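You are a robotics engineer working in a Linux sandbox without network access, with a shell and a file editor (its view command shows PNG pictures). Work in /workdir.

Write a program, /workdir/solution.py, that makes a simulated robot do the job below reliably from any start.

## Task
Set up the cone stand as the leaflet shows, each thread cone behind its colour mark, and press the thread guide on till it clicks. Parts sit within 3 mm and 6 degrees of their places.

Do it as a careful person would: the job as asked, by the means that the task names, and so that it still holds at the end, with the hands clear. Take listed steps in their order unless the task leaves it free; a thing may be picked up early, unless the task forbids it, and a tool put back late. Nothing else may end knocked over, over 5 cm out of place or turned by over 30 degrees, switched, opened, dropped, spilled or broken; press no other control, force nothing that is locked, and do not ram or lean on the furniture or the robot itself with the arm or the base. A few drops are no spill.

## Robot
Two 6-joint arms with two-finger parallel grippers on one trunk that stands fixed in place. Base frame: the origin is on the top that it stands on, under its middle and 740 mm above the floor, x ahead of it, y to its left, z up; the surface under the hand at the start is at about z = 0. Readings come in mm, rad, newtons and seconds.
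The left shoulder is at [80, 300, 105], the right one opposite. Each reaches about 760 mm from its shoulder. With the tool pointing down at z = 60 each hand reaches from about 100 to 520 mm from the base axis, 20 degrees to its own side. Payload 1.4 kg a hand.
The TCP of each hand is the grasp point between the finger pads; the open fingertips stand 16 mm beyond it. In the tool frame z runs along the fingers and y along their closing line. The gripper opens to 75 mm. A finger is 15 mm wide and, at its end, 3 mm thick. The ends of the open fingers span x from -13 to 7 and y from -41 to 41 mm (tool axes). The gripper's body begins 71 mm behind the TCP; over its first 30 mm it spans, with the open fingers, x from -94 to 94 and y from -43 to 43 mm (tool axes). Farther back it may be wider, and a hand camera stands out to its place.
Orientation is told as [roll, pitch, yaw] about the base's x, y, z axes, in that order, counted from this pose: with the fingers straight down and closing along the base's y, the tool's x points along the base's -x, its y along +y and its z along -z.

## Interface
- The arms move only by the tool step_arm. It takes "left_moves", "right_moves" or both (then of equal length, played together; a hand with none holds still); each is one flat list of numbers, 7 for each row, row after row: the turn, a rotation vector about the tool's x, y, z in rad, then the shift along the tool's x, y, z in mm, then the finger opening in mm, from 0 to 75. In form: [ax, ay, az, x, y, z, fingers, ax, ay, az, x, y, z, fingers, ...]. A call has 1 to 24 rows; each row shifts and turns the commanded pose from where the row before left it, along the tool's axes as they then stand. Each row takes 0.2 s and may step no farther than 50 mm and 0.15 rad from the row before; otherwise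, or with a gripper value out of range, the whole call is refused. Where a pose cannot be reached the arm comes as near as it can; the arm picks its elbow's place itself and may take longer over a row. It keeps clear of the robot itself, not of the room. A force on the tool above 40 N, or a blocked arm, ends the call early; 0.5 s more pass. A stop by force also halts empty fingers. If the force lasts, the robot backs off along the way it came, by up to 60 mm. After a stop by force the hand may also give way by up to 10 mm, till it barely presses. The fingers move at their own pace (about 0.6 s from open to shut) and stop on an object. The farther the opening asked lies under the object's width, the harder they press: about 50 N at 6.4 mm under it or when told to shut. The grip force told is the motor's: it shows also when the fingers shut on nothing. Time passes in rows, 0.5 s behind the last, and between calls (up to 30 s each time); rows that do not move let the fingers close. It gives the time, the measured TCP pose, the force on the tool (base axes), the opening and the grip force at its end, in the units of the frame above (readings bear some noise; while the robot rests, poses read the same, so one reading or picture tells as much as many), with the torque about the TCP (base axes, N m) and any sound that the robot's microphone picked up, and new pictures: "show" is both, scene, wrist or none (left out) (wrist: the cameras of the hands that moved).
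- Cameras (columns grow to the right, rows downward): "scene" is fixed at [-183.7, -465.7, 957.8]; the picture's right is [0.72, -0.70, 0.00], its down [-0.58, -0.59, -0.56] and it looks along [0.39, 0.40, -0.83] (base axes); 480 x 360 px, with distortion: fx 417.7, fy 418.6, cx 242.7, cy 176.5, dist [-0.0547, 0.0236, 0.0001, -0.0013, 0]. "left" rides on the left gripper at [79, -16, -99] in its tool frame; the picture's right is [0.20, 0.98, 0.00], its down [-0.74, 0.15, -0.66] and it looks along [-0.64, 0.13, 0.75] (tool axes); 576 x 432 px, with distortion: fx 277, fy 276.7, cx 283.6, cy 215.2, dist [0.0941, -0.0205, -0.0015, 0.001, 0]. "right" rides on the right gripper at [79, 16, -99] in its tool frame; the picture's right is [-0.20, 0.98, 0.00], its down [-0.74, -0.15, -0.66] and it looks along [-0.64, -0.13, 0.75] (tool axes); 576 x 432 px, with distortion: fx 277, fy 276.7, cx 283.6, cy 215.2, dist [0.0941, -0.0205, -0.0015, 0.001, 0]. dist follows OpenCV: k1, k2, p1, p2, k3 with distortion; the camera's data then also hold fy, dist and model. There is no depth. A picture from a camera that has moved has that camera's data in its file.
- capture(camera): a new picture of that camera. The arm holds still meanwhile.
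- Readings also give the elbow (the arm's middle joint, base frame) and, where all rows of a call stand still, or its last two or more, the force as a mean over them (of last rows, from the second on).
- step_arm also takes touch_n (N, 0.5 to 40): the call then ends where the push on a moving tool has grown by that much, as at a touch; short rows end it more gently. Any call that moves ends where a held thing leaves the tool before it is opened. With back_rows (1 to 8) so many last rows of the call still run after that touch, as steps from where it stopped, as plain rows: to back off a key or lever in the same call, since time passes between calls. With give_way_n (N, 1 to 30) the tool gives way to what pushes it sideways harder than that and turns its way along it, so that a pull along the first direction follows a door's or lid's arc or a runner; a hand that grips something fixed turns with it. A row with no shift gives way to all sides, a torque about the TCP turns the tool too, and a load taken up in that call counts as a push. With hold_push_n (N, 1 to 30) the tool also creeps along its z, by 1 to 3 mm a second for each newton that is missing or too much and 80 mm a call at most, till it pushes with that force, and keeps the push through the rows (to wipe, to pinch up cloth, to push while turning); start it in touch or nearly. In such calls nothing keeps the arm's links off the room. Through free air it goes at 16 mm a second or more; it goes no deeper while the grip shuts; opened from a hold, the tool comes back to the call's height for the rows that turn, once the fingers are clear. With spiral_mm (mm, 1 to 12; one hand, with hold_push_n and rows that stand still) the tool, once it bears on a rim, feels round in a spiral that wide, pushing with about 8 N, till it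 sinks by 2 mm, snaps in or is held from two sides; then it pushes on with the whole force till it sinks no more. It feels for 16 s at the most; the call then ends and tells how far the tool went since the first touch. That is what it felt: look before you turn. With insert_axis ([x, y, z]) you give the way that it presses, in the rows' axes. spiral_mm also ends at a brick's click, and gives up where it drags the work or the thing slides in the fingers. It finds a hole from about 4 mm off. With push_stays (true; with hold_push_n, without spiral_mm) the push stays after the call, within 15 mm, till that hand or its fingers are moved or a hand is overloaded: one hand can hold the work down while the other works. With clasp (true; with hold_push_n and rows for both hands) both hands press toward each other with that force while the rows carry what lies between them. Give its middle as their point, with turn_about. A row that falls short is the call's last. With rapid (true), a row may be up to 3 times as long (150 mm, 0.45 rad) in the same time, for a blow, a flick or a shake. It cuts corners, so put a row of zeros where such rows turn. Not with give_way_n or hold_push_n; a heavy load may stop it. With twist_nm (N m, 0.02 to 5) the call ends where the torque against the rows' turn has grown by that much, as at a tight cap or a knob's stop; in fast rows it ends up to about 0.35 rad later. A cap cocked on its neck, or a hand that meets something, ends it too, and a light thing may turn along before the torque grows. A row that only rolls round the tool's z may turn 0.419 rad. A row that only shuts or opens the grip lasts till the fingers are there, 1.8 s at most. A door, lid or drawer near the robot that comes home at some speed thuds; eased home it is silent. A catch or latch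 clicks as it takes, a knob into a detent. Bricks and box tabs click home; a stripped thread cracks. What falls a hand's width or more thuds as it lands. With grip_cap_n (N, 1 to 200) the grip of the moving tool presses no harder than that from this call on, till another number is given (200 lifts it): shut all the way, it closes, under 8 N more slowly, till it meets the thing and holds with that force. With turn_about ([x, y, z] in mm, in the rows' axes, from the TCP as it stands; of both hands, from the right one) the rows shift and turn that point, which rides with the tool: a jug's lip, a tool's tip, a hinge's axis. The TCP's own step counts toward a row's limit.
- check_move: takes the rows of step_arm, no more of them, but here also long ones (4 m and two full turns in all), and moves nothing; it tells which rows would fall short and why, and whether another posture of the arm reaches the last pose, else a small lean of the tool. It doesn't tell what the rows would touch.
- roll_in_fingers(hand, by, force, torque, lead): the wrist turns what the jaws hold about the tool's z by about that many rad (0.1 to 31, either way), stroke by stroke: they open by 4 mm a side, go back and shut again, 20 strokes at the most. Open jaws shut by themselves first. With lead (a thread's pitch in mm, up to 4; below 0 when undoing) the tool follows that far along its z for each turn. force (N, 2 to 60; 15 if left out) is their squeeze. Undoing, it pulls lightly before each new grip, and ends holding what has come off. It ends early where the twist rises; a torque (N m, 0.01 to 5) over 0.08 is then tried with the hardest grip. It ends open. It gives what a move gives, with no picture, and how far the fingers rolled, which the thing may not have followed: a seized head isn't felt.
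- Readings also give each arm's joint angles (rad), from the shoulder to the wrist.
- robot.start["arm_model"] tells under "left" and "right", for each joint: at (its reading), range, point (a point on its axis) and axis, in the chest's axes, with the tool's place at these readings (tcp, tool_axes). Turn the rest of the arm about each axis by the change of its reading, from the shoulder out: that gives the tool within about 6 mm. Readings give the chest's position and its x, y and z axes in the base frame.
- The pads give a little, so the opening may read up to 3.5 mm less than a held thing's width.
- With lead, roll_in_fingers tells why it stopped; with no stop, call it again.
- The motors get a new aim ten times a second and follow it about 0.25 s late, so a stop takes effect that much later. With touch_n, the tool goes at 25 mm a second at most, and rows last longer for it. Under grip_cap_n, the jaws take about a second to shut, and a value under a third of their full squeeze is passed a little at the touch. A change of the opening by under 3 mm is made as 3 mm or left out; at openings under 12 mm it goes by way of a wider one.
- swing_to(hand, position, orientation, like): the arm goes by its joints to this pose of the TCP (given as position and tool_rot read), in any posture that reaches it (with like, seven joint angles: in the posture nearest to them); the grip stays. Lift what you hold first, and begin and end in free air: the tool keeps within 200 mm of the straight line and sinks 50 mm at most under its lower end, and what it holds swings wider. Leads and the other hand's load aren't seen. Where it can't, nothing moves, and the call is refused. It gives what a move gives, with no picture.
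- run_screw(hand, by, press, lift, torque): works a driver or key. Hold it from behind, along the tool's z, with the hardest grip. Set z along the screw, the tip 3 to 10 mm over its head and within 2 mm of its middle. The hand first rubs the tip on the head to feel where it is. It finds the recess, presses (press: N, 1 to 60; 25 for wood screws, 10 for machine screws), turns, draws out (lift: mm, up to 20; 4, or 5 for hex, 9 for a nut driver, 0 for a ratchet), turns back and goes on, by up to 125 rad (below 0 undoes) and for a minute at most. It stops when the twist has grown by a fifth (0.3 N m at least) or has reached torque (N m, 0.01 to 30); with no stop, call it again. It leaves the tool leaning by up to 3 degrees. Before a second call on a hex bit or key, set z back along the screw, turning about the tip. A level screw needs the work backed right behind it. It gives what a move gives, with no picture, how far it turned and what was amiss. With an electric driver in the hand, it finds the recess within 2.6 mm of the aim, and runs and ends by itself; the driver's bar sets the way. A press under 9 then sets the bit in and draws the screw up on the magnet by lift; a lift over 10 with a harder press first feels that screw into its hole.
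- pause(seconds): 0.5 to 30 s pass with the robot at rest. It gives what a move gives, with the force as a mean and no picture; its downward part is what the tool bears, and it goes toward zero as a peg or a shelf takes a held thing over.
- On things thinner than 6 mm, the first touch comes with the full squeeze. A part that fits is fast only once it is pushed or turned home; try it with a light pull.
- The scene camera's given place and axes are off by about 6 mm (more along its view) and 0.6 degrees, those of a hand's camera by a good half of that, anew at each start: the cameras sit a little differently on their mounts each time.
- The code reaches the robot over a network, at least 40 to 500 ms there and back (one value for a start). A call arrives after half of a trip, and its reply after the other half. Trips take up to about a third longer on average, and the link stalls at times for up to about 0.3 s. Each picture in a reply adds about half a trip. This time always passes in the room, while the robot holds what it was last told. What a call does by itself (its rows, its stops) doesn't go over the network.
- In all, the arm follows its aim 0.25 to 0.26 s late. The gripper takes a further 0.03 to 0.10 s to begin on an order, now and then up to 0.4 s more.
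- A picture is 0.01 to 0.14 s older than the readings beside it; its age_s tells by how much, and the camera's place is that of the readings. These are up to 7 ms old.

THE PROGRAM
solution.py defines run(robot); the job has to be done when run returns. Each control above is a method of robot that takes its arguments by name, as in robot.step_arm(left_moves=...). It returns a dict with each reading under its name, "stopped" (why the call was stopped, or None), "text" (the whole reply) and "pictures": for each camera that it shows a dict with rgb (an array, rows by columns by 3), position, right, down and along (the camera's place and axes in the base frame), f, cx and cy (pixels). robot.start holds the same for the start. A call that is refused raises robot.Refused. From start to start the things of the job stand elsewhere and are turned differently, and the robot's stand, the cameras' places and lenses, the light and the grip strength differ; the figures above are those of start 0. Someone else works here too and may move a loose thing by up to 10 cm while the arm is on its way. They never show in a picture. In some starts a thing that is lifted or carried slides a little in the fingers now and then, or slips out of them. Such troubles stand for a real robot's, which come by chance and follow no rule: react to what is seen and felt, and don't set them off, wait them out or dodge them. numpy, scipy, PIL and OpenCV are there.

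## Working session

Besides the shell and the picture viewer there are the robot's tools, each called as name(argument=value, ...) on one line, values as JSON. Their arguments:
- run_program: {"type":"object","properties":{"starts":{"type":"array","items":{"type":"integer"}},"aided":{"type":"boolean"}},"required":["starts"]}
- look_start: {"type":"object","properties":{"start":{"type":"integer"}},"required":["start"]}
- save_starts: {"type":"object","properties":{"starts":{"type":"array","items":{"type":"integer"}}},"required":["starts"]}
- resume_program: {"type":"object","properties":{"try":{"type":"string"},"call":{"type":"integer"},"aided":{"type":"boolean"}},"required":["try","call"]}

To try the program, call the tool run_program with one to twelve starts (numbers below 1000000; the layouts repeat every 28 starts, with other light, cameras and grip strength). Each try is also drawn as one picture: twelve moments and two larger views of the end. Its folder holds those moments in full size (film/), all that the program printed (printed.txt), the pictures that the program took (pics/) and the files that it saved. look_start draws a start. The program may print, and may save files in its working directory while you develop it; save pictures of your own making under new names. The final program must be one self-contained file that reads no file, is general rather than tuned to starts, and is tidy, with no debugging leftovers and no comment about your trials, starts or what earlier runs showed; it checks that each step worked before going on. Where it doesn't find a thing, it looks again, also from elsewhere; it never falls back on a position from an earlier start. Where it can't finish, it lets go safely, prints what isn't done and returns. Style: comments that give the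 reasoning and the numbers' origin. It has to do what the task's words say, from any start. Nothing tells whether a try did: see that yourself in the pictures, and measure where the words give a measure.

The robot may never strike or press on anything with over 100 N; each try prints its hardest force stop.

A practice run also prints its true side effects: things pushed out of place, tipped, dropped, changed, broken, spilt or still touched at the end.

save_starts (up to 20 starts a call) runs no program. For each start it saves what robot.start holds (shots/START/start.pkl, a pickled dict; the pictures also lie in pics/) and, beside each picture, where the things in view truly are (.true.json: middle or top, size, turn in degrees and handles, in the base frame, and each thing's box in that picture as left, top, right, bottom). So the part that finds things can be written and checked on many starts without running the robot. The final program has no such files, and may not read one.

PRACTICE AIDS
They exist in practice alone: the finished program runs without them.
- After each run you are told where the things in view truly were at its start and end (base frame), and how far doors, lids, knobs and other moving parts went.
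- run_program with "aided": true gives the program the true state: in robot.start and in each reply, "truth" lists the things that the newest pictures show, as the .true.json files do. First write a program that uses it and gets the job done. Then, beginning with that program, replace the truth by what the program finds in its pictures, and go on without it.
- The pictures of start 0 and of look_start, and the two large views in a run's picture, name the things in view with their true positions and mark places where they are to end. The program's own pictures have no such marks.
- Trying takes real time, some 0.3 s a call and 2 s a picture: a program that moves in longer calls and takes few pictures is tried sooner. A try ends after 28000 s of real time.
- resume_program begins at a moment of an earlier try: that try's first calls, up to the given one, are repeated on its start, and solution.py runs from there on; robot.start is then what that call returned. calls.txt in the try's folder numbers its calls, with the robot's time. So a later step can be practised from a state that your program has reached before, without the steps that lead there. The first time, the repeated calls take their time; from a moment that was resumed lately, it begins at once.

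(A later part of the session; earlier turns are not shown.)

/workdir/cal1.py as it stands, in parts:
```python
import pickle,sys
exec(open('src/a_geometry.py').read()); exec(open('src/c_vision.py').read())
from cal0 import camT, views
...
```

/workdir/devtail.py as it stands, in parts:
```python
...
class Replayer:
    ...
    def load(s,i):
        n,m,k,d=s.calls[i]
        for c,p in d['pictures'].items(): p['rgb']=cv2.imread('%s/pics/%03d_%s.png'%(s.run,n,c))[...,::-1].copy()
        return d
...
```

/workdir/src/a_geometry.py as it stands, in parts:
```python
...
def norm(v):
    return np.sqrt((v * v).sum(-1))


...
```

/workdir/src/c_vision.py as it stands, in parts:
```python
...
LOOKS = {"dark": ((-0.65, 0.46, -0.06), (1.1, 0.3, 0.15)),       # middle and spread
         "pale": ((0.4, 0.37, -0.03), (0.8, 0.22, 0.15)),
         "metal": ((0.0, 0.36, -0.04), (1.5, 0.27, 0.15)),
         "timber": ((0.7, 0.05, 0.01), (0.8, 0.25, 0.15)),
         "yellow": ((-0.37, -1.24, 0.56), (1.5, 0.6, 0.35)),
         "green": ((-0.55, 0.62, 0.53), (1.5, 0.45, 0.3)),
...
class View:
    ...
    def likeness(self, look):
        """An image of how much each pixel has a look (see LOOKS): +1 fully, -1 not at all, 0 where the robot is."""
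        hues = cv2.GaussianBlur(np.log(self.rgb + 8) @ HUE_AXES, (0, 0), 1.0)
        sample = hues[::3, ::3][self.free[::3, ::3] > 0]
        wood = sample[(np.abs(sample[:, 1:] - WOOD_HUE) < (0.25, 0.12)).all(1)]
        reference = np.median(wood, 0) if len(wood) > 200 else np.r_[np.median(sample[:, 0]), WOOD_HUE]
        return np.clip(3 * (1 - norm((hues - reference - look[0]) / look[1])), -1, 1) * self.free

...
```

```bash
cd /workdir; cat src/e_plans.py
```

```text
# ---------------------------------------------------------------- planning

BACK_OFF = 55.0      # the open hand comes and goes along its fingers by this much
LIFT = 35.0          # takes any part off its peg or out of its socket (26 mm at most)
HOVER = 22.0         # a part waits this far over the tip of its seat to be measured
SUNK = 2.5           # flat supports count as this much lower, since fingertips must come close to them
ROOMY = 20.0         # the gap wanted on the way between places


class Scene:
    """The arms and all things known, with the questions of where a hand may go."""

    def __init__(self, arms):
        self.arms, self.things = arms, []
        self.floor = 0.0          # the level up to which things not yet found may reach
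        self.random = np.random.default_rng(0)

    def of(self, kind):
        return [t for t in self.things if t.kind is kind]

    def loose(self):
        return [t for t in self.things if all(t is not arm.load for arm in self.arms)]

    def other(self, arm):
        return self.arms[arm is self.arms[0]]

    def fixtures(self, without=()):
        """The things, the arms' feet, and the pole of the scene camera between them."""
        solids = [lathe((50, 0), (50, 700), count=8) - 20 * X]
        solids += [lathe((55, 0), (55, 140), count=8) + arm.chain.foot for arm in self.arms]
        for thing in self.loose():
            if thing not in without:
                solids += [s - SUNK * UP * (k < thing.kind.flat) for k, s in enumerate(thing.solids())]
        return solids

    def obstacles(self, arm=None, without=()):
        """What a hand must keep clear of; given an arm, the other arm as it stands is among it."""
        solids = self.fixtures(without) + [block(3000, 3000, -100, self.floor - SUNK)]
        if arm:
            other = self.other(arm)
            solids += [b[0] for b in other.bodies(other.q[None])]
        return Obstacles(solids)

    def way(self, arm, goal):
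        """Joint angles from where the arm is to `goal`, clear of everything; None if no such way is found.

        Tried are the straight way in joint space and ways bent at two points: first by raising the whole arm about
        its shoulder, then at random round the best so far.
        """
        start, obstacles = arm.q, self.obstacles(arm)
        length = norm((goal - start) * JOINT_REACH)
        t = np.linspace(0, 1, int(length / 22) + 10)
        t = 0.5 * t + 0.5 * t * t * (3 - 2 * t)         # gentler at both ends
        bends = np.array([np.interp(t, (0, 0.22, 0.78, 1), hat) for hat in ((0, 1, 0, 0), (0, 0, 1, 0))]).T
        ends = obstacles.gap(arm.bodies(np.array([start, goal])))
        wanted = np.minimum(ROOMY, np.minimum(ends[0] + 0.3 * length * t, ends[1] + 0.3 * length * (1 - t)))
        rooms = np.minimum(0.02, arm.room(np.array([start, goal])).min() - 1e-6)
        raises = np.zeros((16, 2, 6))
        raises[..., 1] = -grid((0.0, 0.1, 0.22, 0.4), (0.0, 0.1, 0.22, 0.4))
        best, best_cost, best_short = None, np.inf, np.inf
        for attempt in range(9):
            if attempt < 2:
                trials = raises[1:] if attempt else raises[:1]
            else:
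                trials = best + self.random.normal(size=(24, 2, 6)) * (0.15, 0.15, 0.2, 0.2, 0.15, 0.15) * (0.6 + attempt % 2)
            paths = start + np.outer(t, goal - start) + bends @ trials
            short = np.maximum(0, wanted - obstacles.gap(arm.bodies(paths.reshape(-1, 6))).reshape(len(paths), -1))
            cost = (short ** 2).sum(1) + 0.2 * norm(np.diff(paths, axis=1) * JOINT_REACH).sum(1)
            cost = cost + 1e6 * (arm.room(paths).min(1) < rooms)
            if cost.min() < best_cost:
                k = cost.argmin()
                best, best_cost, path = trials[k], cost[k], paths[k]
                best_short = (short[k] / np.maximum(wanted, 6)).max() if best_cost < 1e6 else np.inf
            if best_short < (0.15 if attempt < 3 else 0.4):
                break
        return path[1:] if best_short < 0.6 else None

    def viewpoints(self, arm, point, distance, seen=(), without=()):
        """Joint angles from which the arm's camera has a free view of a point, best first.

        The point is put into the near half of the picture, which the fingers leave free. Views that differ from
        the postures in `seen` are preferred.
        """
        heading = np.arctan2(*(point - arm.chain.foot)[1::-1])
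        ways = grid(np.arange(-75, 76, 15), (0, 10, 20, 30, 40, 50), (-20, 0, 20), (0.8, 1.0, 1.3, 1.7), (5, 18))
        tools = aimed(heading + ways[:, 0] * DEG, ways[:, 1] * DEG) @ about(X, ways[:, 2] * DEG)
        sight = np.c_[0 * ways[:, 4], np.sin(ways[:, 4] * DEG), np.cos(ways[:, 4] * DEG)] * distance * ways[:, 3:4]
        tools = shifted(tools, point - (tools @ arm.mount @ pose(sight))[:, :3, 3])
        eyes, q = where(tools @ arm.mount), arm.angles_for(tools)
        cost = arm.strain(tools) + 3 * np.log(ways[:, 3]) ** 2 + 0.3 * (ways[:, 4] < 10) + 0.1 * norm(q - arm.q)
        cost += 4 * np.maximum(0, 0.65 - unit(eyes - point)[:, 2])        # steep views show more
        for earlier in seen:
            cost += 2.5 * np.exp(-(norm(q - earlier) / 0.6) ** 2)
        order = np.argsort(cost)[:np.isfinite(cost).sum()]
        obstacles, screens = self.obstacles(arm), Obstacles(self.fixtures(without))
        for batch in np.array_split(order, max(1, len(order) // 100)):
            if len(batch):
                line = np.stack([eyes[batch], point + 35 * unit(eyes[batch] - point)], 1)
                free = (obstacles.gap(arm.bodies(q[batch])) > ROOMY) & (screens.gap([line]) > 0)
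                yield from q[batch[free]]

    def spare_places(self, thing, stances):
        """Poses on the bare table, within reach of both hands or where the part is, with room for it all round."""
        spots = np.vstack([grid(np.arange(110, 450, 30), np.arange(-330, 331, 30), (0,)), where(thing.place) * (1, 1, 0)])
        places = shifted(stances[None], spots[:, None]).reshape(-1, 4, 4)
        fixtures, solids = Obstacles(self.fixtures([thing])), [apply(places, s) for s in thing.kind.solids]
        gaps = np.minimum(fixtures.gap(solids[:1]), 2 * fixtures.gap(solids))       # a rod may reach over a tray
        return places[gaps > 14], (FAR - gaps[gaps > 14]) / FAR

    def route(self, thing, seat):
        """The first leg of the best way to bring a part to its seat: (arm, grip, tool pose, the part's next pose)."""
        kind = thing.kind
        yaws = about(UP, circle(12))
        standing = [] if kind is MAST else HERE[None] if kind.round else yaws[:6]      # the mast would topple
        toppled = [y @ s for s in kind.stances[1:] for y in yaws] if lean_of(thing.place) > 45 * DEG else []
        for stances in ([], standing, [*standing, *toppled]):
            spare, crowding = self.spare_places(thing, np.reshape(stances, (-1, 4, 4)))
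            holds = Holds(self, thing, kind.grips, np.concatenate([[thing.place, seat], spare]), seat=1)
            leg = holds.first_leg(np.r_[0, 0, RELAY_COST + crowding])
            if leg and (len(stances) or leg[0] < RELAY_COST):
                return leg[1:]
        if not leg:
            raise Trouble(f"no way to bring the {kind.name} to its place")
        return leg[1:]


JOINT_REACH = np.array([400, 450, 350, 240, 170, 90])    # about how far the hand moves for a radian of each joint
RELAY_COST = 3.0                                         # as much as a grip with a very flat view


class Holds:
    """The costs of holding a part, by [place, arm, grip, turn]. Gaps are costly to check and added only on demand."""

    def __init__(self, scene, thing, grips, places, seat=None):
        kind = thing.kind
        self.scene, self.kind, self.grips, self.places = scene, kind, grips, places
        self.obstacles, self.checked = scene.obstacles(without=[thing]), set()
        self.tools = places[:, None, None] @ kind.turns @ np.array([g.tool for g in grips])[:, None]
        self.rises = np.where(np.arange(len(places)) == seat, kind.depth + HOVER, LIFT)
        self.cost = np.full((len(places), 2) + self.tools.shape[1:3], np.inf)
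        for a, arm in enumerate(scene.arms):
            cost = arm.strain(self.tools)
            near = np.isfinite(cost)
            for stop in self.stops(self.tools[near], self.rises[np.nonzero(near)[0]]):
                cost[near] += 0.5 * arm.strain(stop)
            self.cost[:, a] = cost + 0.3 * np.array([g.cost for g in grips])[:, None]
        if seat is not None:
            self.cost[seat] += np.array([g.cost for g in grips])[:, None]

    @staticmethod
    def stops(tools, rises):
        return tools @ pose(-BACK_OFF * UP), shifted(tools, np.multiply.outer(rises, UP))

    def check(self, p, a):
        """Adds the cost of narrow gaps at one place, for one arm; tells whether that was still to do."""
        if (p, a) in self.checked:
            return False
        self.checked.add((p, a))
        arm, cost = self.scene.arms[a], self.cost[p, a]
        for g, grip in enumerate(self.grips):
            near = np.isfinite(cost[g])
            if near.any():
                tools = self.tools[p, g, near]
                backed, raised = self.stops(tools, self.rises[p])
                swept = arm.angles_for(np.concatenate([tools, tools @ pose(-BACK_OFF / 2 * UP), backed, raised]))
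                bodies = arm.bodies(swept, grip.width + self.kind.play, loaded=False)
                gap = self.obstacles.gap(bodies).reshape(4, -1).min(0)
                cost[g, near] += np.where(gap > 1.5, 2 * np.maximum(0, 1 - gap / 12) ** 2, np.inf)
        return True

    def first_leg(self, tolls):
        """Of the cheapest chain of up to four legs from place 0 to place 1: its cost and its first leg."""
        while True:
            cost = self.cost.min(3).reshape(len(self.places), -1)
            rest = np.where(np.arange(len(cost)) == 1, 0, np.inf)       # cost from each place on to the seat
            links = []
            for _ in range(4):
                arrive = cost + (rest + tolls)[:, None]
                arrive[0] = np.inf
                through = cost + arrive.min(0)
                links.append((through.argmin(1), arrive.argmin(0)))
                rest = np.where(np.arange(len(cost)) == 1, 0, through.min(1))
            if not np.isfinite(rest[0]):
                return None
            legs, p = [], 0
            for ways, ends in links[::-1]:
                if p != 1:
                    legs.append((p, *divmod(ways[p], len(self.grips)), ends[ways[p]]))
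                    p = legs[-1][3]
            if not any([self.check(place, a) for p, a, _, end in legs for place in (p, end)]):
                _, a, g, end = legs[0]
                return rest[0], self.scene.arms[a], self.grips[g], self.best(0, a, g), self.places[end]

    def best(self, p, a, g):
        self.check(p, a)
        if not np.isfinite(self.cost[p, a, g]).any():
            raise Trouble(f"no room for the hand at the {self.kind.name}")
        return self.tools[p, g, self.cost[p, a, g].argmin()]
```

```bash
cd /workdir; cat src/f_seeing.py src/g_job.py
```

```text
# ---------------------------------------------------------------- seeing

def fingers_kind(opening):
    """The fingers' outlines; farther back than these, the real fingers are rounded."""
    solids = finger_solids(opening)
    keeps = (lambda p, eye: p[:, 2] > -10.4,
             lambda p, eye: (p[:, 2] < -11.8) & (p[:, 2] > np.where(p[:, 0] < -5, -24, -38)))
    return Kind("fingers", "dark", solids, [Outline(s, DARK, keep=keeps[k % 2]) for k, s in enumerate(solids)])


def levelled(place):
    return about(UP, yaw_of(place), where(place))


class Calibration:
    """Finds the arms' errors from sightings of things that stand on the table, all seen from several postures."""

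    def __init__(self, arms):
        self.arms, self.sightings, self.cuts, self.cost = arms, [], set(), 0.0

    def add(self, view, landmark, seen):
        """A landmark that someone has moved shows as a jump in the misfit; its sightings are then cut in two."""
        weight = np.linalg.cholesky(np.linalg.inv(seen.doubt + spread(0.12, 0.6))).T
        self.sightings.append((view.arm, view.reading, landmark, inverse(view.camera) @ seen.place, weight))
        best = self.solve(self.cuts)
        if best[0] > self.cost + 30:
            options = [self.solve(self.cuts | {k}) for k, s in enumerate(self.sightings) if s[2] is landmark]
            best = min([(best[0] - 15, *best[1:])] + options[1:], key=lambda option: option[0])
        self.cost, self.cuts, errors, places = best
        for arm, values in zip(self.arms, errors):
            arm.errors = values
        for (_, _, thing, _, _), place in zip(self.sightings, places):
            thing.place = place

    def solve(self, cuts):
        arms, readings, landmarks, seen, weights = zip(*self.sightings)
        readings, seen, weights = np.array(readings), np.array(seen), np.array(weights)
        keys = [(id(mark), sum(c <= k and landmarks[c] is mark for c in cuts)) for k, mark in enumerate(landmarks)]
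        firsts = [keys.index(key) for key in dict.fromkeys(keys)]
        index = np.array([firsts.index(keys.index(key)) for key in keys])
        mine = [np.array([a is arm for a in arms]) for arm in self.arms]
        # A tray or the base lies flat on the table; a cone stands on its tray or, less likely, beside it.
        sizes = np.array([(1e-4, 1e-4, 1, 100, 100, 0.2) if landmarks[k].kind.flat else (0.01, 0.01, 1, 100, 100, 2)
                          for k in firsts])

        def believed(errors):
            cameras = np.empty_like(seen)
            for arm, rows, values in zip(self.arms, mine, errors):
                if rows.any():
                    cameras[rows] = arm.true_camera(readings[rows], values)
            return cameras @ seen

        guesses = levelled(believed([arm.errors for arm in self.arms])[firsts])
        guesses[:, 2, 3] = [0 if landmarks[k].kind.flat else BOARD_TOP for k in firsts]
        split = 2 * len(ERROR_SIZES)

        def unpack(x):
            return x[:split].reshape(2, -1) * ERROR_SIZES, nudged(guesses, x[split:].reshape(-1, 6) * sizes)[index]

        def misfit(x):
            errors, places = unpack(x)
            return np.r_[(weights @ step_between(believed(errors), places)[..., None]).ravel(), x]

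        start = np.r_[np.ravel([arm.errors / ERROR_SIZES for arm in self.arms]), np.zeros(sizes.size)]
        result = least_squares(misfit, start, loss="soft_l1", f_scale=3, x_scale="jac", ftol=1e-3, max_nfev=20)
        return (result.cost, cuts, *unpack(result.x))


class Eyes:
    """Takes pictures and keeps the scene's things in line with them."""

    def __init__(self, robot, scene):
        self.robot, self.scene = robot, scene
        self.views = []           # the latest views since anything was moved

    def measure_mount(self, arm, picture):
        """The camera sits some 3 mm off its given place; the fingers in its picture show where."""
        fingers, = fit([View(picture, arm.given_mount)], [Thing(fingers_kind(arm.width), HERE, spread(0.3, 3.6))],
                       reaches=(14, 10, 7, 5, 3, 2))
        if fingers.support > arm.mount_support:
            arm.mount, arm.mount_support = inverse(fingers.place) @ arm.given_mount, fingers.support

    def picture(self, arm):
        picture = self.robot.capture(camera=arm.side)["pictures"][arm.side]
        arm.reading = camera_of(picture) @ inverse(arm.given_mount)
        if arm.mount_support < 0.85 and arm.width > 70:
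            self.measure_mount(arm, picture)
        view, other = View(picture, arm.camera), self.scene.other(arm)
        view.arm, view.reading = arm, arm.reading
        view.blot(view.free, [b[0] for b in arm.bodies(arm.q[None], loaded=False)[:5]], 4)
        view.blot(view.free, [b[0] for b in other.bodies(other.q[None], loaded=False)], 3)
        self.views = self.views[-7:] + [view]
        return view

    def travel(self, arm, goal):
        """Moves an arm to these joint angles if there is a clear way."""
        path = self.scene.way(arm, goal)
        if path is not None and arm.follow(path)["stopped"]:
            raise Trouble(f"the {arm.side} arm was stopped on its way: {arm.reply['stopped']}")
        return path is not None

    def look_at(self, arm, point, distance=230, **wishes):
        """A view of a point, or None if this arm can't get one."""
        for goal in islice(self.scene.viewpoints(arm, point, distance, **wishes), 3):
            if self.travel(arm, goal):
                return self.picture(arm)
        return None

    def park(self, arm):
        """Folds an arm up at its own side, high over the trays."""
        tool = about(UP, arm.sign * 55 * DEG, arm.chain.foot) @ shifted(aimed(0, 32 * DEG), (190, 0, 225))
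        if norm(arm.angles_for(tool) - arm.q) > 0.1:
            self.travel(arm, arm.angles_for(tool))

    def candidates(self, views, kind, stances, middle, radius, others=()):
        """Rough poses of a kind within `radius` of a point, best first; what `others` cover does not count."""
        images = [view.blot(view.likeness(kind.look), [s for t in others if t.kind.look == kind.look
                                                       for s in t.solids()[:len(t.kind.cores)]], 2) for view in views]
        steps = np.arange(-radius, radius + 1, kind.pitch)
        spots = grid(steps, steps, (0,))
        spots = spots[norm(spots) <= radius] + middle * (1, 1, 0)
        if len(kind.cores) == 1:      # most spots are ruled out by the look of the thing's middle alone
            centres = spots + apply(stances, kind.middle).mean(0)
            votes = np.array([view.lookup(image, view.local(centres)) for view, image in zip(views, images)])
            spots = spots[votes.sum(0) > kind.plainness * np.abs(votes).sum(0)]
        return sweep(views, images, kind, stances, spots, kind.pitch)

    def sight(self, view, kind, stances, middle, radius):
        """A landmark in a single view whose camera may be degrees and centimetres off."""
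        loose = spread((4, 4, 90 if kind.round else 4), 20)
        found = [fit([view], [Thing(kind, guess, loose)], reaches=(16, 11, 7, 5, 3, 2, 2))[0]
                 for guess in islice(self.candidates([view], kind, stances, middle, radius), 3)]
        best = max(found, key=lambda t: t.count * t.support, default=None)
        return best if best and best.support > 0.62 and best.count > (30 if kind.round else 70) else None

    def detect(self, kind, number, middle, radius, stances=None):
        """Adds up to `number` things of a kind that the latest views show."""
        scene = self.scene
        stances = shifted(kind.poses(), kind.level * UP) if stances is None else stances
        views = [v for v in self.views if v.lookup(v.free, v.local(middle + lathe((0, 20), (radius / 2, 20)))).any()]
        for _ in range(number if views else 0):
            found = []
            for guess in islice(self.candidates(views, kind, stances, middle, radius, scene.loose()), 5):
                found.append(self.refine(views, Thing(kind, guess, kind.doubt(guess))))
                if found[-1].support > 0.85 and found[-1].count > 2 * kind.least:
                    break
            taken = [apply(t.place, t.kind.middle) for t in scene.loose() if t.kind.look == kind.look]
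            found = [t for t in found if t.support > kind.enough and t.count > kind.least
                     and all(norm(apply(t.place, kind.middle) - p) > 22 for p in taken)]
            if not found:
                break
            scene.things.append(max(found, key=lambda t: t.support * t.count ** 0.3))

    def refine(self, views, thing):
        """Fits one thing in the three nearest views that show it."""
        middle = apply(thing.place, thing.kind.middle)
        ring = apply(thing.place, np.vstack(thing.kind.cores))
        shown = [v.lookup(v.free, v.local(ring)).mean() / norm(middle - where(v.camera)) for v in views]
        chosen = [views[k] for k in np.argsort(shown)[::-1][:3]]
        return fit(chosen, [thing], [t for t in self.scene.loose() if t is not thing], reaches=(10, 7, 4, 3, 2))[0]

    def survey(self):
        """Finds the base, the pad tray and the cones, and calibrates both arms on them."""
        scene, (left, right) = self.scene, self.scene.arms
        scene.floor = UNKNOWN_HEIGHT
        calibration, landmarks, seen = Calibration(scene.arms), {}, {left: [], right: []}
        plain = base()

        def study(view, kinds):
            seen[view.arm].append(view.arm.q)
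            for kind in kinds:
                view.camera = view.arm.camera
                known, level = landmarks.get(kind), BOARD_TOP * kind.round * UP
                if known:      # 100 mm for someone's doing, and some more for the arm's error
                    stances = about(UP, yaw_of(known.place) + np.arange(-20, 21, 5) * DEG)[:1 if kind.round else 9]
                    found = self.sight(view, kind, shifted(stances, level), where(known.place), 130)
                else:
                    ahead = where(view.camera) + 220 * unit(view.camera[:3, 2] * (1, 1, 0))
                    found = self.sight(view, kind, shifted(kind.poses()[:1 if kind.round else 72], level), ahead, 240)
                if found:
                    if not known:
                        known = landmarks[kind] = Thing(kind, found.place)
                        scene.things.append(known)
                    calibration.add(view, known, found)

        cones = list(CONES.values())
        for arm, kinds, headings in ((left, [FULL_TRAY], (-10, -40, 20, -70)), (right, cones, (-35, -5, -65, 25)),
                                     (right, [plain], (40, 15, 65, -10, 85))):
            for heading in headings:
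                if not all(kind in landmarks for kind in kinds):
                    tool = about(UP, heading * DEG, arm.chain.foot) @ shifted(aimed(0, 17 * DEG), (200, 0, 195))
                    if self.travel(arm, arm.angles_for(tool)):
                        study(self.picture(arm), kinds)
        if plain not in landmarks:
            raise Trouble("the base is not to be seen")
        for arm, kinds, count in ((right, [plain], 4), (right, cones, 3), (left, [FULL_TRAY], 4), (left, [plain], 4),
                                  (right, [FULL_TRAY], 2)):
            self.park(scene.other(arm))
            known = [landmarks[kind] for kind in kinds if kind in landmarks]
            for _ in range(count if known else 0):
                point = np.mean([apply(t.place, t.kind.middle) for t in known], 0)
                view = self.look_at(arm, point, 260, seen=seen[arm], without=known)
                if view:
                    study(view, kinds)
        for view in self.views:
            view.camera = view.arm.true_camera(view.reading, view.arm.errors)
        return landmarks[plain]


UNKNOWN_HEIGHT = 120.0      # the cones' tops; only the mast and the leaflet are taller


class Job:
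    def __init__(self, robot):
        self.arms = [Arm(robot, side) for side in ("left", "right")]
        self.scene = Scene(self.arms)
        self.eyes = Eyes(robot, self.scene)
        for arm in self.arms:
            self.eyes.measure_mount(arm, robot.start["pictures"][arm.side])

    def rise(self):
        """Straight up from between whatever is near, then back toward the shoulder."""
        for arm in self.arms:
            heading = arm.q[0]
            arm.slide(shifted(aimed(yaw_of(arm.tool @ DOWNWARD), 15 * DEG), where(arm.tool) + 60 * UP))
            arm.slide(about(UP, heading, arm.chain.foot) @ shifted(aimed(0, 20 * DEG), (200, 0, 200)), 25)


def run(robot):
    job = Job(robot)
    job.rise()
    job.eyes.survey()
    return job
```

```bash
cd /workdir; cat build.py devtail.py devhooks.py devcfg.json replay.py tab.py lib.py mont.py; ls runs
```

```text
import glob,sys
s=''.join(open(f).read() for f in sorted(glob.glob('/workdir/src/*.py')))
if 'final' not in sys.argv: s+=open('/workdir/devtail.py').read()
open('/workdir/solution.py','w').write(s);compile(s,'solution.py','exec');print(s.count('\n'),'lines')

# ======== development harness (never part of the final file)
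import pickle as _pk, time as _tm, os as _os, json as _js, traceback as _tb
np.set_printoptions(suppress=True,precision=2,linewidth=200)
_LOG=[None]
def L(*a):
    print(*a,file=_LOG[0],flush=True)
class Recorder:
    def __init__(s,robot,n=0):
        s.r=robot;s.start=robot.start;s.Refused=robot.Refused;s.n=n;s.f=open('calls.pkl','wb');s.truth={};s.keep(None,{},robot.start)
    def keep(s,m,k,r):
        d=dict(r);d['pictures']={c:{a:b for a,b in p.items() if a!='rgb'} for c,p in (r.get('pictures') or {}).items()}
        _pk.dump((s.n,m,k,d),s.f);s.f.flush()
    def __getattr__(s,m):
        def call(**k):
            r=getattr(s.r,m)(**k);s.n+=1;s.keep(m,k,r);_note(s.n,m,k,r);return r
        return call
class Replayer:
    class Refused(Exception): pass
    def __init__(s,run):
        s.run=run;s.calls=[];f=open(run+'/calls.pkl','rb')
        try:
            while 1: s.calls.append(_pk.load(f))
        except EOFError: pass
        s.i=0;s.n=s.calls[0][0];s.start=s.load(0)
    def load(s,i):
        n,m,k,d=s.calls[i]
        for c,p in d['pictures'].items(): p['rgb']=cv2.imread('%s/pics/%03d_%s.png'%(s.run,n,c))[...,::-1].copy()
        return d
    def __getattr__(s,m):
        def call(**k):
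            s.i+=1
            if s.i>=len(s.calls) or s.calls[s.i][1]!=m or set(k)!=set(s.calls[s.i][2]) or k.get('camera')!=s.calls[s.i][2].get('camera'): raise SystemExit('replay diverges at %d'%s.i)
            s.n=s.calls[s.i][0];r=s.load(s.i);_note(s.n,m,k,r);return r
        return call
_R=[None];_TRUTH=[]
def _note(n,m,k,r):
    _TRUTH[:]=r.get('truth') or _TRUTH
    if m=='capture': return
    h='left' if 'left_moves' in k or k.get('hand')=='left' else 'right'
    o={a:b for a,b in k.items() if 'moves' not in a};rows=np.reshape(k.get(h+'_moves',[0]*7),(-1,7))
    extra=[l for l in r['text'].split('\n') if any(w in l.lower() for w in('sound','click','thud','short','slid','heard'))]
    if _CFG.get('calls') or r['stopped'] or extra: L('  #%d %s %dr'%(n,h[0],len(rows)),np.round(r[h+'_position'],1),'F',r[h+'_force'],'w',r[h+'_opening'],r[h+'_gripper_force'],o or '',r['stopped'] or '',*[e[:200] for e in extra])
_CFG={}
def overlay(views,things,others,name):
    ims=[]
    for v in views[:3]:
        im=cv2.resize((255*(v.rgb/255)**.8*(.7+.3*v.free[...,None])).astype(np.uint8),None,fx=2,fy=2,interpolation=cv2.INTER_CUBIC)
        ts=things if v is views[0] else _fit([v],[Thing(t.kind,t.place,VIEW_DOUBT) for t in things],others,(4,2))
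        for t in ts:
            e=Edges(v,t.kind.outlines,t.place,t.kind.screens(v,t.place,[(o.kind,o.place) for o in [*ts,*others] if o is not t]));off,seen=e.measure(2)
            for p,ok in zip(e.pixels,seen&(abs(off)<.9)): cv2.circle(im,tuple(np.round(((p+.5)*2-.5)*8).astype(int)),11,(0,255,0) if ok else (255,0,0),-1,cv2.LINE_AA,3)
        ims.append(im[::-1,::-1])
    cv2.imwrite(name,np.hstack(ims)[...,::-1],[cv2.IMWRITE_JPEG_QUALITY,88])
def brief(t): return '%s %s y%.1f l%.1f s%.2f n%d'%(t.kind.name,where(t.place).round(1),yaw_of(t.place)/DEG,lean_of(t.place)/DEG,t.support,t.count)
_fit=fit;_FITS=[]
def fit(views,things,others=(),*a,**k):
    out=_fit(views,things,others,*a,**k)
    for t in out: t.made=(views,out,[Thing(o.kind,o.place) for o in others])
    if _CFG.get('fits'): L('     fit@%d v%d'%(_R[0].n,len(views)),' | '.join(brief(t) for t in out))
    return out
def show(t,tag=''):
    if _CFG.get('draw') and hasattr(t,'made'):
        _os.makedirs(_CFG.get('dir','ov'),exist_ok=True);overlay(*t.made,'%s/%03d_%s%s.jpg'%(_CFG.get('dir','ov'),_R[0].n,t.kind.name.replace(' ','_'),tag))
def after(cls,name,f):
    g=getattr(cls,name)
    def h(*a,**k):
        t=_tm.process_time();r=g(*a,**k);f(r,_tm.process_time()-t,*a,**k);return r
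    setattr(cls,name,h)
exec(open('/workdir/devhooks.py').read())
_run=run
def run(robot):
    _CFG.update(_js.load(open('/workdir/devcfg.json')));_LOG[0]=open('dev.log','w')
    _R[0]=Recorder(robot);t=_tm.time()
    try: devrun(_R[0])
    except Exception: L(_tb.format_exc());print(_tb.format_exc()[-600:])
    L('real %.0f s cpu %.0f s calls %d'%(_tm.time()-t,_tm.process_time(),_R[0].n))
def _cal(r,t,self,view,landmark,seen):
    L('cal #%d %s'%(_R[0].n,view.arm.side[0]),brief(seen),'-> cost %.0f'%self.cost,self.cuts or '',where(landmark.place).round(1),'%.1fs'%t);show(seen)
after(Calibration,'add',_cal)
after(Eyes,'sight',lambda r,t,self,view,kind,*a:None if r else L('no sight #%d'%_R[0].n,kind.name,'%.1fs'%t))
after(Eyes,'measure_mount',lambda r,t,self,arm,p:L('mount',arm.side,step_between(arm.given_mount,arm.mount)*([57.3]*3+[1]*3),'%.2f'%arm.mount_support))
after(Scene,'way',lambda r,t,self,arm,goal:L('  way',arm.side,'none' if r is None else len(r),'%.1fs'%t) if r is None or t>2 else None)
def _survey(r,t,self):
    for a in self.scene.arms: L('errors',a.side,a.errors[:6]/DEG,a.errors[6:13]/DEG,a.errors[13:16],a.errors[19:])
    for th in self.scene.things: L('   ',brief(th))
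after(Eyes,'survey',_survey)
def devrun(robot): _run(robot)
{"draw":1}
from lib import *
exec(open('/workdir/devtail.py').read())
_LOG[0]=sys.stdout;_CFG.update(dir='/workdir/v/ov');_CFG.update({a:1 for a in sys.argv[2:]})
_R[0]=Replayer(glob.glob('/workdir/runs/'+sys.argv[1]+'*')[0])
if __name__=='__main__': devrun(_R[0])
import json,pickle,glob,numpy as np
def things(s):
    out=[]
    for c in ('scene','left','right'):
        for x in json.load(open(f'/workdir/shots/{s}/pics/000_{c}.true.json'))['things']:
            if not any(y['name']==x['name'] and y['centre']==x['centre'] for y in out): out.append(x)
    return out
if __name__=='__main__':
  for s in list(range(32))+[56,84,85]:
    d=pickle.load(open(f'/workdir/shots/{s}/start.pkl','rb'))
    T=things(s)
    f=lambda n:' '.join('(%d,%d,%d y%d t%d)'%(*x['centre'],x['yaw'],x['tilt']) for x in T if x['name']==n)
    print(s,'L',np.round(d['left_position']),'R',np.round(d['right_position']),'cam',np.round(d['pictures']['scene']['position']),d['pictures']['scene']['f'],d['pictures']['scene']['rgb'].shape[:2],d['pictures']['left']['f'])
    print('   base',f('cone stand base'),'guide',f('thread guide'),'mast',f('flat mast'),'cb',f('thread cone board'),'pb',f('pad and holder board'))
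    print('   hold',f('cone holder'))
  print(set(x['name'] for s in range(28) for x in things(s)))
import glob,pickle,json,sys,time
for _f in sorted(glob.glob('/workdir/src/*.py')): exec(compile(open(_f).read(),_f,'exec'))
np.set_printoptions(suppress=True,precision=2,linewidth=180)
import sys
from PIL import Image, ImageDraw
def mont(files,out,cols=3,scale=1.0,rot=True,crop=None):
    ims=[]
    for f in files:
        im=Image.open(f).convert('RGB')
        if crop: im=im.crop(crop)
        if rot and ('left' in f or 'right' in f): im=im.rotate(180)
        if scale!=1: im=im.resize((int(im.width*scale),int(im.height*scale)),Image.LANCZOS)
        ImageDraw.Draw(im).text((3,3),f.split('/')[-1],fill=(255,255,0)); ims.append(im)
    w=max(i.width for i in ims);h=max(i.height for i in ims)
    W=Image.new('RGB',(w*min(cols,len(ims)),h*((len(ims)+cols-1)//cols)))
    for j,im in enumerate(ims): W.paste(im,((j%cols)*w,(j//cols)*h))
    W.save(out)
if __name__=='__main__':
    mont(sys.argv[4:],sys.argv[1],int(sys.argv[2]),float(sys.argv[3]))
002_start1
004_start0
005_start14
005_start25
005_start3
006_start3
007_start3
008_start3
009_start3
```

View /workdir/start0/pics/000_scene.png

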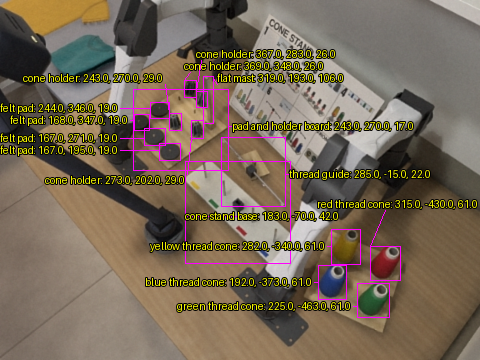

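```bash
cd /workdir; python3 - <<'E'
import re
p='src/c_vision.py';s=open(p).read()
s=s.replace("""        return np.clip(3 * (1 - norm((hues - reference - look[0]) / look[1])), -1, 1) * self.free""","""        middle, width = LOOKS[look]
        return np.clip(3 * (1 - norm((hues - reference - middle) / width)), -1, 1) * self.free""")
open(p,'w').write(s)
E
python3 build.py; python3 replay.py 009 draw fits
```

```text
1336 lines
mount left [-0.16 -0.01  0.12 -0.47 -4.59 -1.41] 1.00
mount right [ 0.04  0.03  0.25 -1.31 -0.52  2.22] 0.86[ WARN:0@0.365] global loadsave.cpp:275 findDecoder imread_('/workdir/runs/009_start3/pics/006_left.png'): can't open/read file: check file path/integrity
Traceback (most recent call last):
  File "/workdir/replay.py", line 5, in <module>
    if __name__=='__main__': devrun(_R[0])
                             ~~~~~~^^^^^^^
  File "<string>", line 11, in devrun
  File "/workdir/src/g_job.py", line 22, in run
    job.eyes.survey()
    ~~~~~~~~~~~~~~~^^
  File "<string>", line 68, in h
  File "/workdir/src/f_seeing.py", line 195, in survey
    study(self.picture(arm), kinds)
          ~~~~~~~~~~~~^^^^^
  File "/workdir/src/f_seeing.py", line 86, in picture
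    picture = self.robot.capture(camera=arm.side)["pictures"][arm.side]
              ~~~~~~~~~~~~~~~~~~^^^^^^^^^^^^^^^^^
  File "<string>", line 34, in call
  File "<string>", line 28, in load
TypeError: 'NoneType' object is not subscriptable
```

```bash
cd /workdir; ls runs/009_start3 runs/009_start3/pics; cat runs/009_start3/calls.txt | cut -c1-200; cat runs/009_start3/dev.log
```

```text
runs/009_start3:
calls.pkl
calls.txt
dev.log
film
film.png
pics
printed.txt
solution.py

runs/009_start3/pics:
000_left.json
000_left.png
000_right.json
000_right.png
000_scene.json
000_scene.png
008_left.json
008_left.png
1 2.5 s step_arm
2 4.7 s step_arm
3 7.3 s step_arm
4 9.9 s step_arm
5 13.1 s step_arm
6 13.3 s capture
mount left [-0.16 -0.01  0.12 -0.47 -4.59 -1.41] 1.00
mount right [ 0.04  0.03  0.25 -1.31 -0.52  2.22] 0.86
Traceback (most recent call last):
  File "solution.py", line 1333, in run
    try: devrun(_R[0])
         ~~~~~~^^^^^^^
  File "<string>", line 11, in devrun
  File "solution.py", line 1257, in run
    job.eyes.survey()
    ~~~~~~~~~~~~~~~^^
  File "solution.py", line 1326, in h
    t=_tm.process_time();r=g(*a,**k);f(r,_tm.process_time()-t,*a,**k);return r
                           ~^^^^^^^^
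  File "solution.py", line 1218, in survey
    study(self.picture(arm), kinds)
    ~~~~~^^^^^^^^^^^^^^^^^^^^^^^^^^
  File "solution.py", line 1204, in study
    found = self.sight(view, kind, shifted(kind.poses()[:1 if kind.round else 72], level), ahead, 240)
  File "solution.py", line 1326, in h
    t=_tm.process_time();r=g(*a,**k);f(r,_tm.process_time()-t,*a,**k);return r
                           ~^^^^^^^^
  File "solution.py", line 1157, in sight
    for guess in islice(self.candidates([view], kind, stances, middle, radius), 3)]
                        ~~~~~~~~~~~~~~~^^^^^^^^^^^^^^^^^^^^^^^^^^^^^^^^^^^^^^^
  File "solution.py", line 1142, in candidates
    images = [view.blot(view.likeness(kind.look), [s for t in others if t.kind.look == kind.look
                        ~~~~~~~~~~~~~^^^^^^^^^^^
  File "solution.py", line 464, in likeness
    return np.clip(3 * (1 - norm((hues - reference - look[0]) / look[1])), -1, 1) * self.free
                                  ~~~~~~~~~~~~~~~~~^~~~~~~~~
numpy._core._exceptions._UFuncNoLoopError: ufunc 'subtract' did not contain a loop with signature matching types (dtype('float32'), dtype('<U1')) -> None

real 10 s cpu 1 s calls 6
```

```bash
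cd /workdir; python3 - <<'E'
p='devtail.py';s=open(p).read()
s=s.replace("""        s.i=0;s.n=s.calls[0][0];s.start=s.load(0)""","""        import glob as _g
        fs=sorted(_g.glob(run+'/pics/*.png'),key=lambda f:int(f.split('/')[-1].split('_')[0]));s.file={}
        for c in ('scene','left','right'):
            for n,f in zip([n for n,m,k,d in s.calls if c in d['pictures']],[f for f in fs if f.endswith(c+'.png')]): s.file[n,c]=f
        s.i=0;s.n=s.calls[0][0];s.start=s.load(0)""")
s=s.replace("""cv2.imread('%s/pics/%03d_%s.png'%(s.run,n,c))""","""cv2.imread(s.file[n,c])""")
open(p,'w').write(s)
E
python3 build.py; python3 replay.py 009 draw fits; df -h /workdir | tail -1
```

```text
1340 lines
mount left [-0.16 -0.01  0.12 -0.47 -4.59 -1.41] 1.00
mount right [ 0.04  0.03  0.25 -1.31 -0.52  2.22] 0.86
cal #6 l pad tray [343.4 228.5   0.7] y-94.9 l3.8 s0.83 n155 -> cost 1  [328.2 210.   -0. ] 0.5s
/dev/vda        252G  1.9G   80G   3% /replay diverges at 7
```

```bash
cd /workdir; sed -i 's/^from lib import \*/exec(open("\/workdir\/lib.py").read())/' replay.py; python3 replay.py 009 draw fits
```

```text
     fit@0 v1 fingers [-3.9  1.3 -1.7] y-0.1 l0.2 s1.00 n86
mount left [-0.16 -0.01  0.12 -0.47 -4.59 -1.41] 1.00
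     fit@0 v1 fingers [ 0.7  1.4 -2.1] y-0.2 l0.2 s0.86 n77
mount right [ 0.04  0.03  0.25 -1.31 -0.52  2.22] 0.86
     fit@6 v1 pad tray [343.4 228.5   0.7] y-94.9 l3.8 s0.83 n155
     fit@6 v1 pad tray [191.6 242.   -2.4] y84.9 l2.7 s0.69 n86
     fit@6 v1 pad tray [283.5 387.6   5.3] y-5.5 l5.9 s0.59 n73
cal #6 l pad tray [343.4 228.5   0.7] y-94.9 l3.8 s0.83 n155 -> cost 1  [328.2 210.   -0. ] 0.5sreplay diverges at 7
```

run_program(starts=[3])

```text
start 3: the program ran to its end; ended at 196 s after 62 calls; force stops 0; side effects: none; picture: runs/010_start3/film.png
truly, at the start (base frame, mm): cone stand base middle [285.0, -120.0, 42.0], turned -85.0 degrees; flat mast middle [412.0, 147.0, 106.0], turned -90.0 degrees; felt pad middle [261.0, 300.0, 19.0], turned -90.0 degrees; cone holder middle [334.0, 201.0, 29.0], turned 92.0 degrees; yellow thread cone middle [431.0, -419.0, 61.0], turned -102.0 degrees; felt pad middle [261.0, 224.0, 19.0], turned -90.0 degrees; cone holder middle [336.0, 148.0, 29.0], turned -90.0 degrees; green thread cone middle [316.0, -492.0, 61.0], turned -102.0 degrees; felt pad middle [260.0, 148.0, 19.0], turned -90.0 degrees; cone holder middle [441.0, 328.0, 29.0], turned 139.0 degrees; red thread cone middle [410.0, -512.0, 61.0], turned -102.0 degrees; felt pad middle [337.0, 300.0, 19.0], turned -90.0 degrees; cone holder middle [436.0, 187.0, 29.0], turned 169.0 degrees; blue thread cone middle [337.0, -398.0, 61.0], turned -102.0 degrees; thread guide middle [410.0, -69.0, 22.0], turned -88.0 degrees; thread cone board middle [373.0, -455.0, 12.0], turned -102.0 degrees
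truly, at the end (base frame, mm): cone stand base middle [285.0, -120.0, 42.0], turned -85.0 degrees; flat mast middle [412.0, 147.0, 106.0], turned -90.0 degrees; felt pad middle [261.0, 300.0, 19.0], turned -90.0 degrees; cone holder middle [334.0, 201.0, 29.0], turned 92.0 degrees; yellow thread cone middle [431.0, -419.0, 61.0], turned -102.0 degrees; felt pad middle [261.0, 224.0, 19.0], turned -90.0 degrees; cone holder middle [336.0, 148.0, 29.0], turned -90.0 degrees; green thread cone middle [316.0, -492.0, 61.0], turned -102.0 degrees; felt pad middle [260.0, 148.0, 19.0], turned -90.0 degrees; cone holder middle [441.0, 328.0, 29.0], turned 139.0 degrees; red thread cone middle [410.0, -512.0, 61.0], turned -102.0 degrees; felt pad middle [337.0, 300.0, 19.0], turned -90.0 degrees; cone holder middle [436.0, 187.0, 29.0], turned 169.0 degrees; blue thread cone middle [337.0, -398.0, 61.0], turned -102.0 degrees; thread guide middle [410.0, -69.0, 22.0], turned -88.0 degrees; guide rest middle [415.0, -90.0, 14.0], turned -70.0 degrees
```

```bash
cd /workdir; cat runs/010_start3/dev.log; ls runs/010_start3/ov; python3 mont.py v/m.png 4 0.42 runs/010_start3/ov/*.jpg
```

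```text
mount left [-0.16 -0.01  0.12 -0.47 -4.59 -1.41] 1.00
mount right [ 0.04  0.03  0.25 -1.31 -0.52  2.22] 0.86
cal #6 l pad tray [343.6 228.5   0.5] y-94.9 l3.7 s0.85 n158 -> cost 1  [328.5 210.7  -0. ] 0.2s
no sight #8 yellow thread cone 0.1s
cal #8 r green thread cone [ 314.3 -504.8   12.9] y-7.6 l3.4 s0.94 n51 -> cost 1  [ 317.8 -486.2    7.9] 0.7s
cal #8 r red thread cone [ 413.9 -504.8    6.8] y20.6 l1.1 s0.83 n39 -> cost 2  [ 415.6 -503.4    8. ] 0.4s
cal #8 r blue thread cone [ 335.  -390.6    9.8] y3.1 l0.9 s1.00 n48 -> cost 2  [ 334.2 -389.3    8.5] 0.4s
cal #10 r yellow thread cone [ 431.8 -402.1    7.3] y1.5 l0.6 s0.78 n38 -> cost 2  [ 431.3 -402.3    7.9] 0.5s
cal #10 r green thread cone [ 321.4 -479.5    5.6] y-30.1 l1.3 s1.00 n53 -> cost 6  [ 310.3 -479.6    7.2] 0.6s
no sight #10 red thread cone 0.1s
cal #10 r blue thread cone [ 327.1 -385.7    8. ] y-23.7 l0.4 s0.98 n55 -> cost 11  [ 326.6 -386.3    8.4] 0.6s
no sight #12 base 0.9s
no sight #14 base 0.7s
cal #16 r base [ 270.5 -111.3    2.7] y96.7 l1.5 s0.66 n153 -> cost 16  [ 271.7 -113.6    0. ] 0.5s
no sight #20 base 0.1s
no sight #22 base 0.1s
no sight #24 base 0.1s
no sight #26 base 0.1s
cal #29 r yellow thread cone [ 423.7 -408.     8.4] y-26.5 l0.6 s0.98 n49 -> cost 19  [ 420.9 -409.1    7.5] 0.4s
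no sight #29 green thread cone 0.0s
cal #29 r red thread cone [ 401.5 -501.6    9.3] y-41.2 l0.4 s0.98 n43 -> cost 24  [ 401.3 -502.5    7.5] 0.4s
cal #29 r blue thread cone [ 326.8 -387.2    8.9] y-25.6 l0.2 s1.00 n48 -> cost 26  [ 326.  -387.9    7.6] 0.4s
cal #31 r yellow thread cone [ 421.2 -408.2    5.8] y-49.4 l1.8 s0.84 n32 -> cost 31  [ 421.1 -407.6    7.1] 0.4s
cal #31 r green thread cone [ 306.8 -484.1    8.3] y-53.8 l0.6 s0.96 n53 -> cost 38  [ 307.9 -481.9    7.4] 0.4s
no sight #31 red thread cone 0.0s
cal #31 r blue thread cone [ 323.6 -389.4    8.4] y-28.1 l1.0 s1.00 n49 -> cost 42  [ 325.6 -386.9    7.6] 0.4s
cal #33 r yellow thread cone [ 424.  -403.6    6.6] y-66.2 l1.3 s0.82 n32 -> cost 49  [ 420.5 -406.2    7.7] 0.6s
cal #33 r green thread cone [ 307.8 -482.4    8.8] y-52.9 l0.2 s1.00 n56 -> cost 52  [ 308.2 -482.1    7.3] 0.5s
no sight #33 red thread cone 0.0s
cal #33 r blue thread cone [ 324.7 -389.7    8.2] y-42.9 l1.3 s0.93 n43 -> cost 56  [ 325.8 -388.3    7.3] 0.4s
cal #37 l pad tray [329.9 201.5  -2.1] y-94.7 l1.1 s0.86 n153 -> cost 58  [325.1 214.4  -0. ] 0.7s
cal #40 l pad tray [324.2 215.5   0.1] y-91.4 l0.2 s0.89 n186 -> cost 59  [324.4 215.4   0. ] 1.0s
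cal #43 l pad tray [323.1 215.2   1.2] y-91.7 l0.4 s0.79 n114 -> cost 61  [324.3 215.3   0. ] 1.2s
cal #45 l pad tray [324.6 215.8   0.7] y-91.3 l0.2 s0.80 n142 -> cost 62  [324.7 215.4   0. ] 0.8s
no sight #48 base 0.2s
no sight #50 base 0.2s
no sight #53 base 0.1s
no sight #55 base 0.2s
cal #60 r pad tray [314.4 233.6  -2.2] y-89.0 l0.6 s0.81 n108 -> cost 67  [326.3 223.5  -0. ] 0.5s
cal #62 r pad tray [328.5 224.8  -0.9] y-90.3 l0.4 s0.90 n125 -> cost 70  [326.5 224.1  -0. ] 0.5s
errors left [ 1.45 -0.97  0.64  2.06  2.35 -4.  ] [ 0.33 -0.06  0.08  0.01 -0.03 -0.23  0.01] [ 0.01  1.72 -0.14] [0.08 0.06 0.05]
errors right [-0.68  0.47  0.75  1.77 -2.15  2.37] [ 0.22  0.29  0.07 -0.21 -0.37 -1.26 -0.01] [-0.01 -1.72  0.83] [0.01 0.56 0.04]
    pad tray [326.5 224.1  -0. ] y-90.1 l0.0 s0.00 n0
    green thread cone [ 303.5 -489.2    7.7] y-39.1 l0.2 s0.00 n0
    red thread cone [ 396.5 -509.8    8. ] y-30.4 l0.3 s0.00 n0
    blue thread cone [ 323.4 -395.6    7.9] y-19.7 l0.4 s0.00 n0
    yellow thread cone [ 417.3 -416.     8. ] y-33.6 l0.4 s0.00 n0
    base [ 275.6 -119.1    0. ] y95.2 l0.0 s0.00 n0
real 209 s cpu 27 s calls 62
006_pad_tray.jpg
008_blue_thread_cone.jpg
008_green_thread_cone.jpg
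008_red_thread_cone.jpg
010_blue_thread_cone.jpg
010_green_thread_cone.jpg
010_yellow_thread_cone.jpg
016_base.jpg
029_blue_thread_cone.jpg
029_red_thread_cone.jpg
029_yellow_thread_cone.jpg
031_blue_thread_cone.jpg
031_green_thread_cone.jpg
031_yellow_thread_cone.jpg
033_blue_thread_cone.jpg
033_green_thread_cone.jpg
033_yellow_thread_cone.jpg
037_pad_tray.jpg
040_pad_tray.jpg
043_pad_tray.jpg
045_pad_tray.jpg
060_pad_tray.jpg
062_pad_tray.jpg
```

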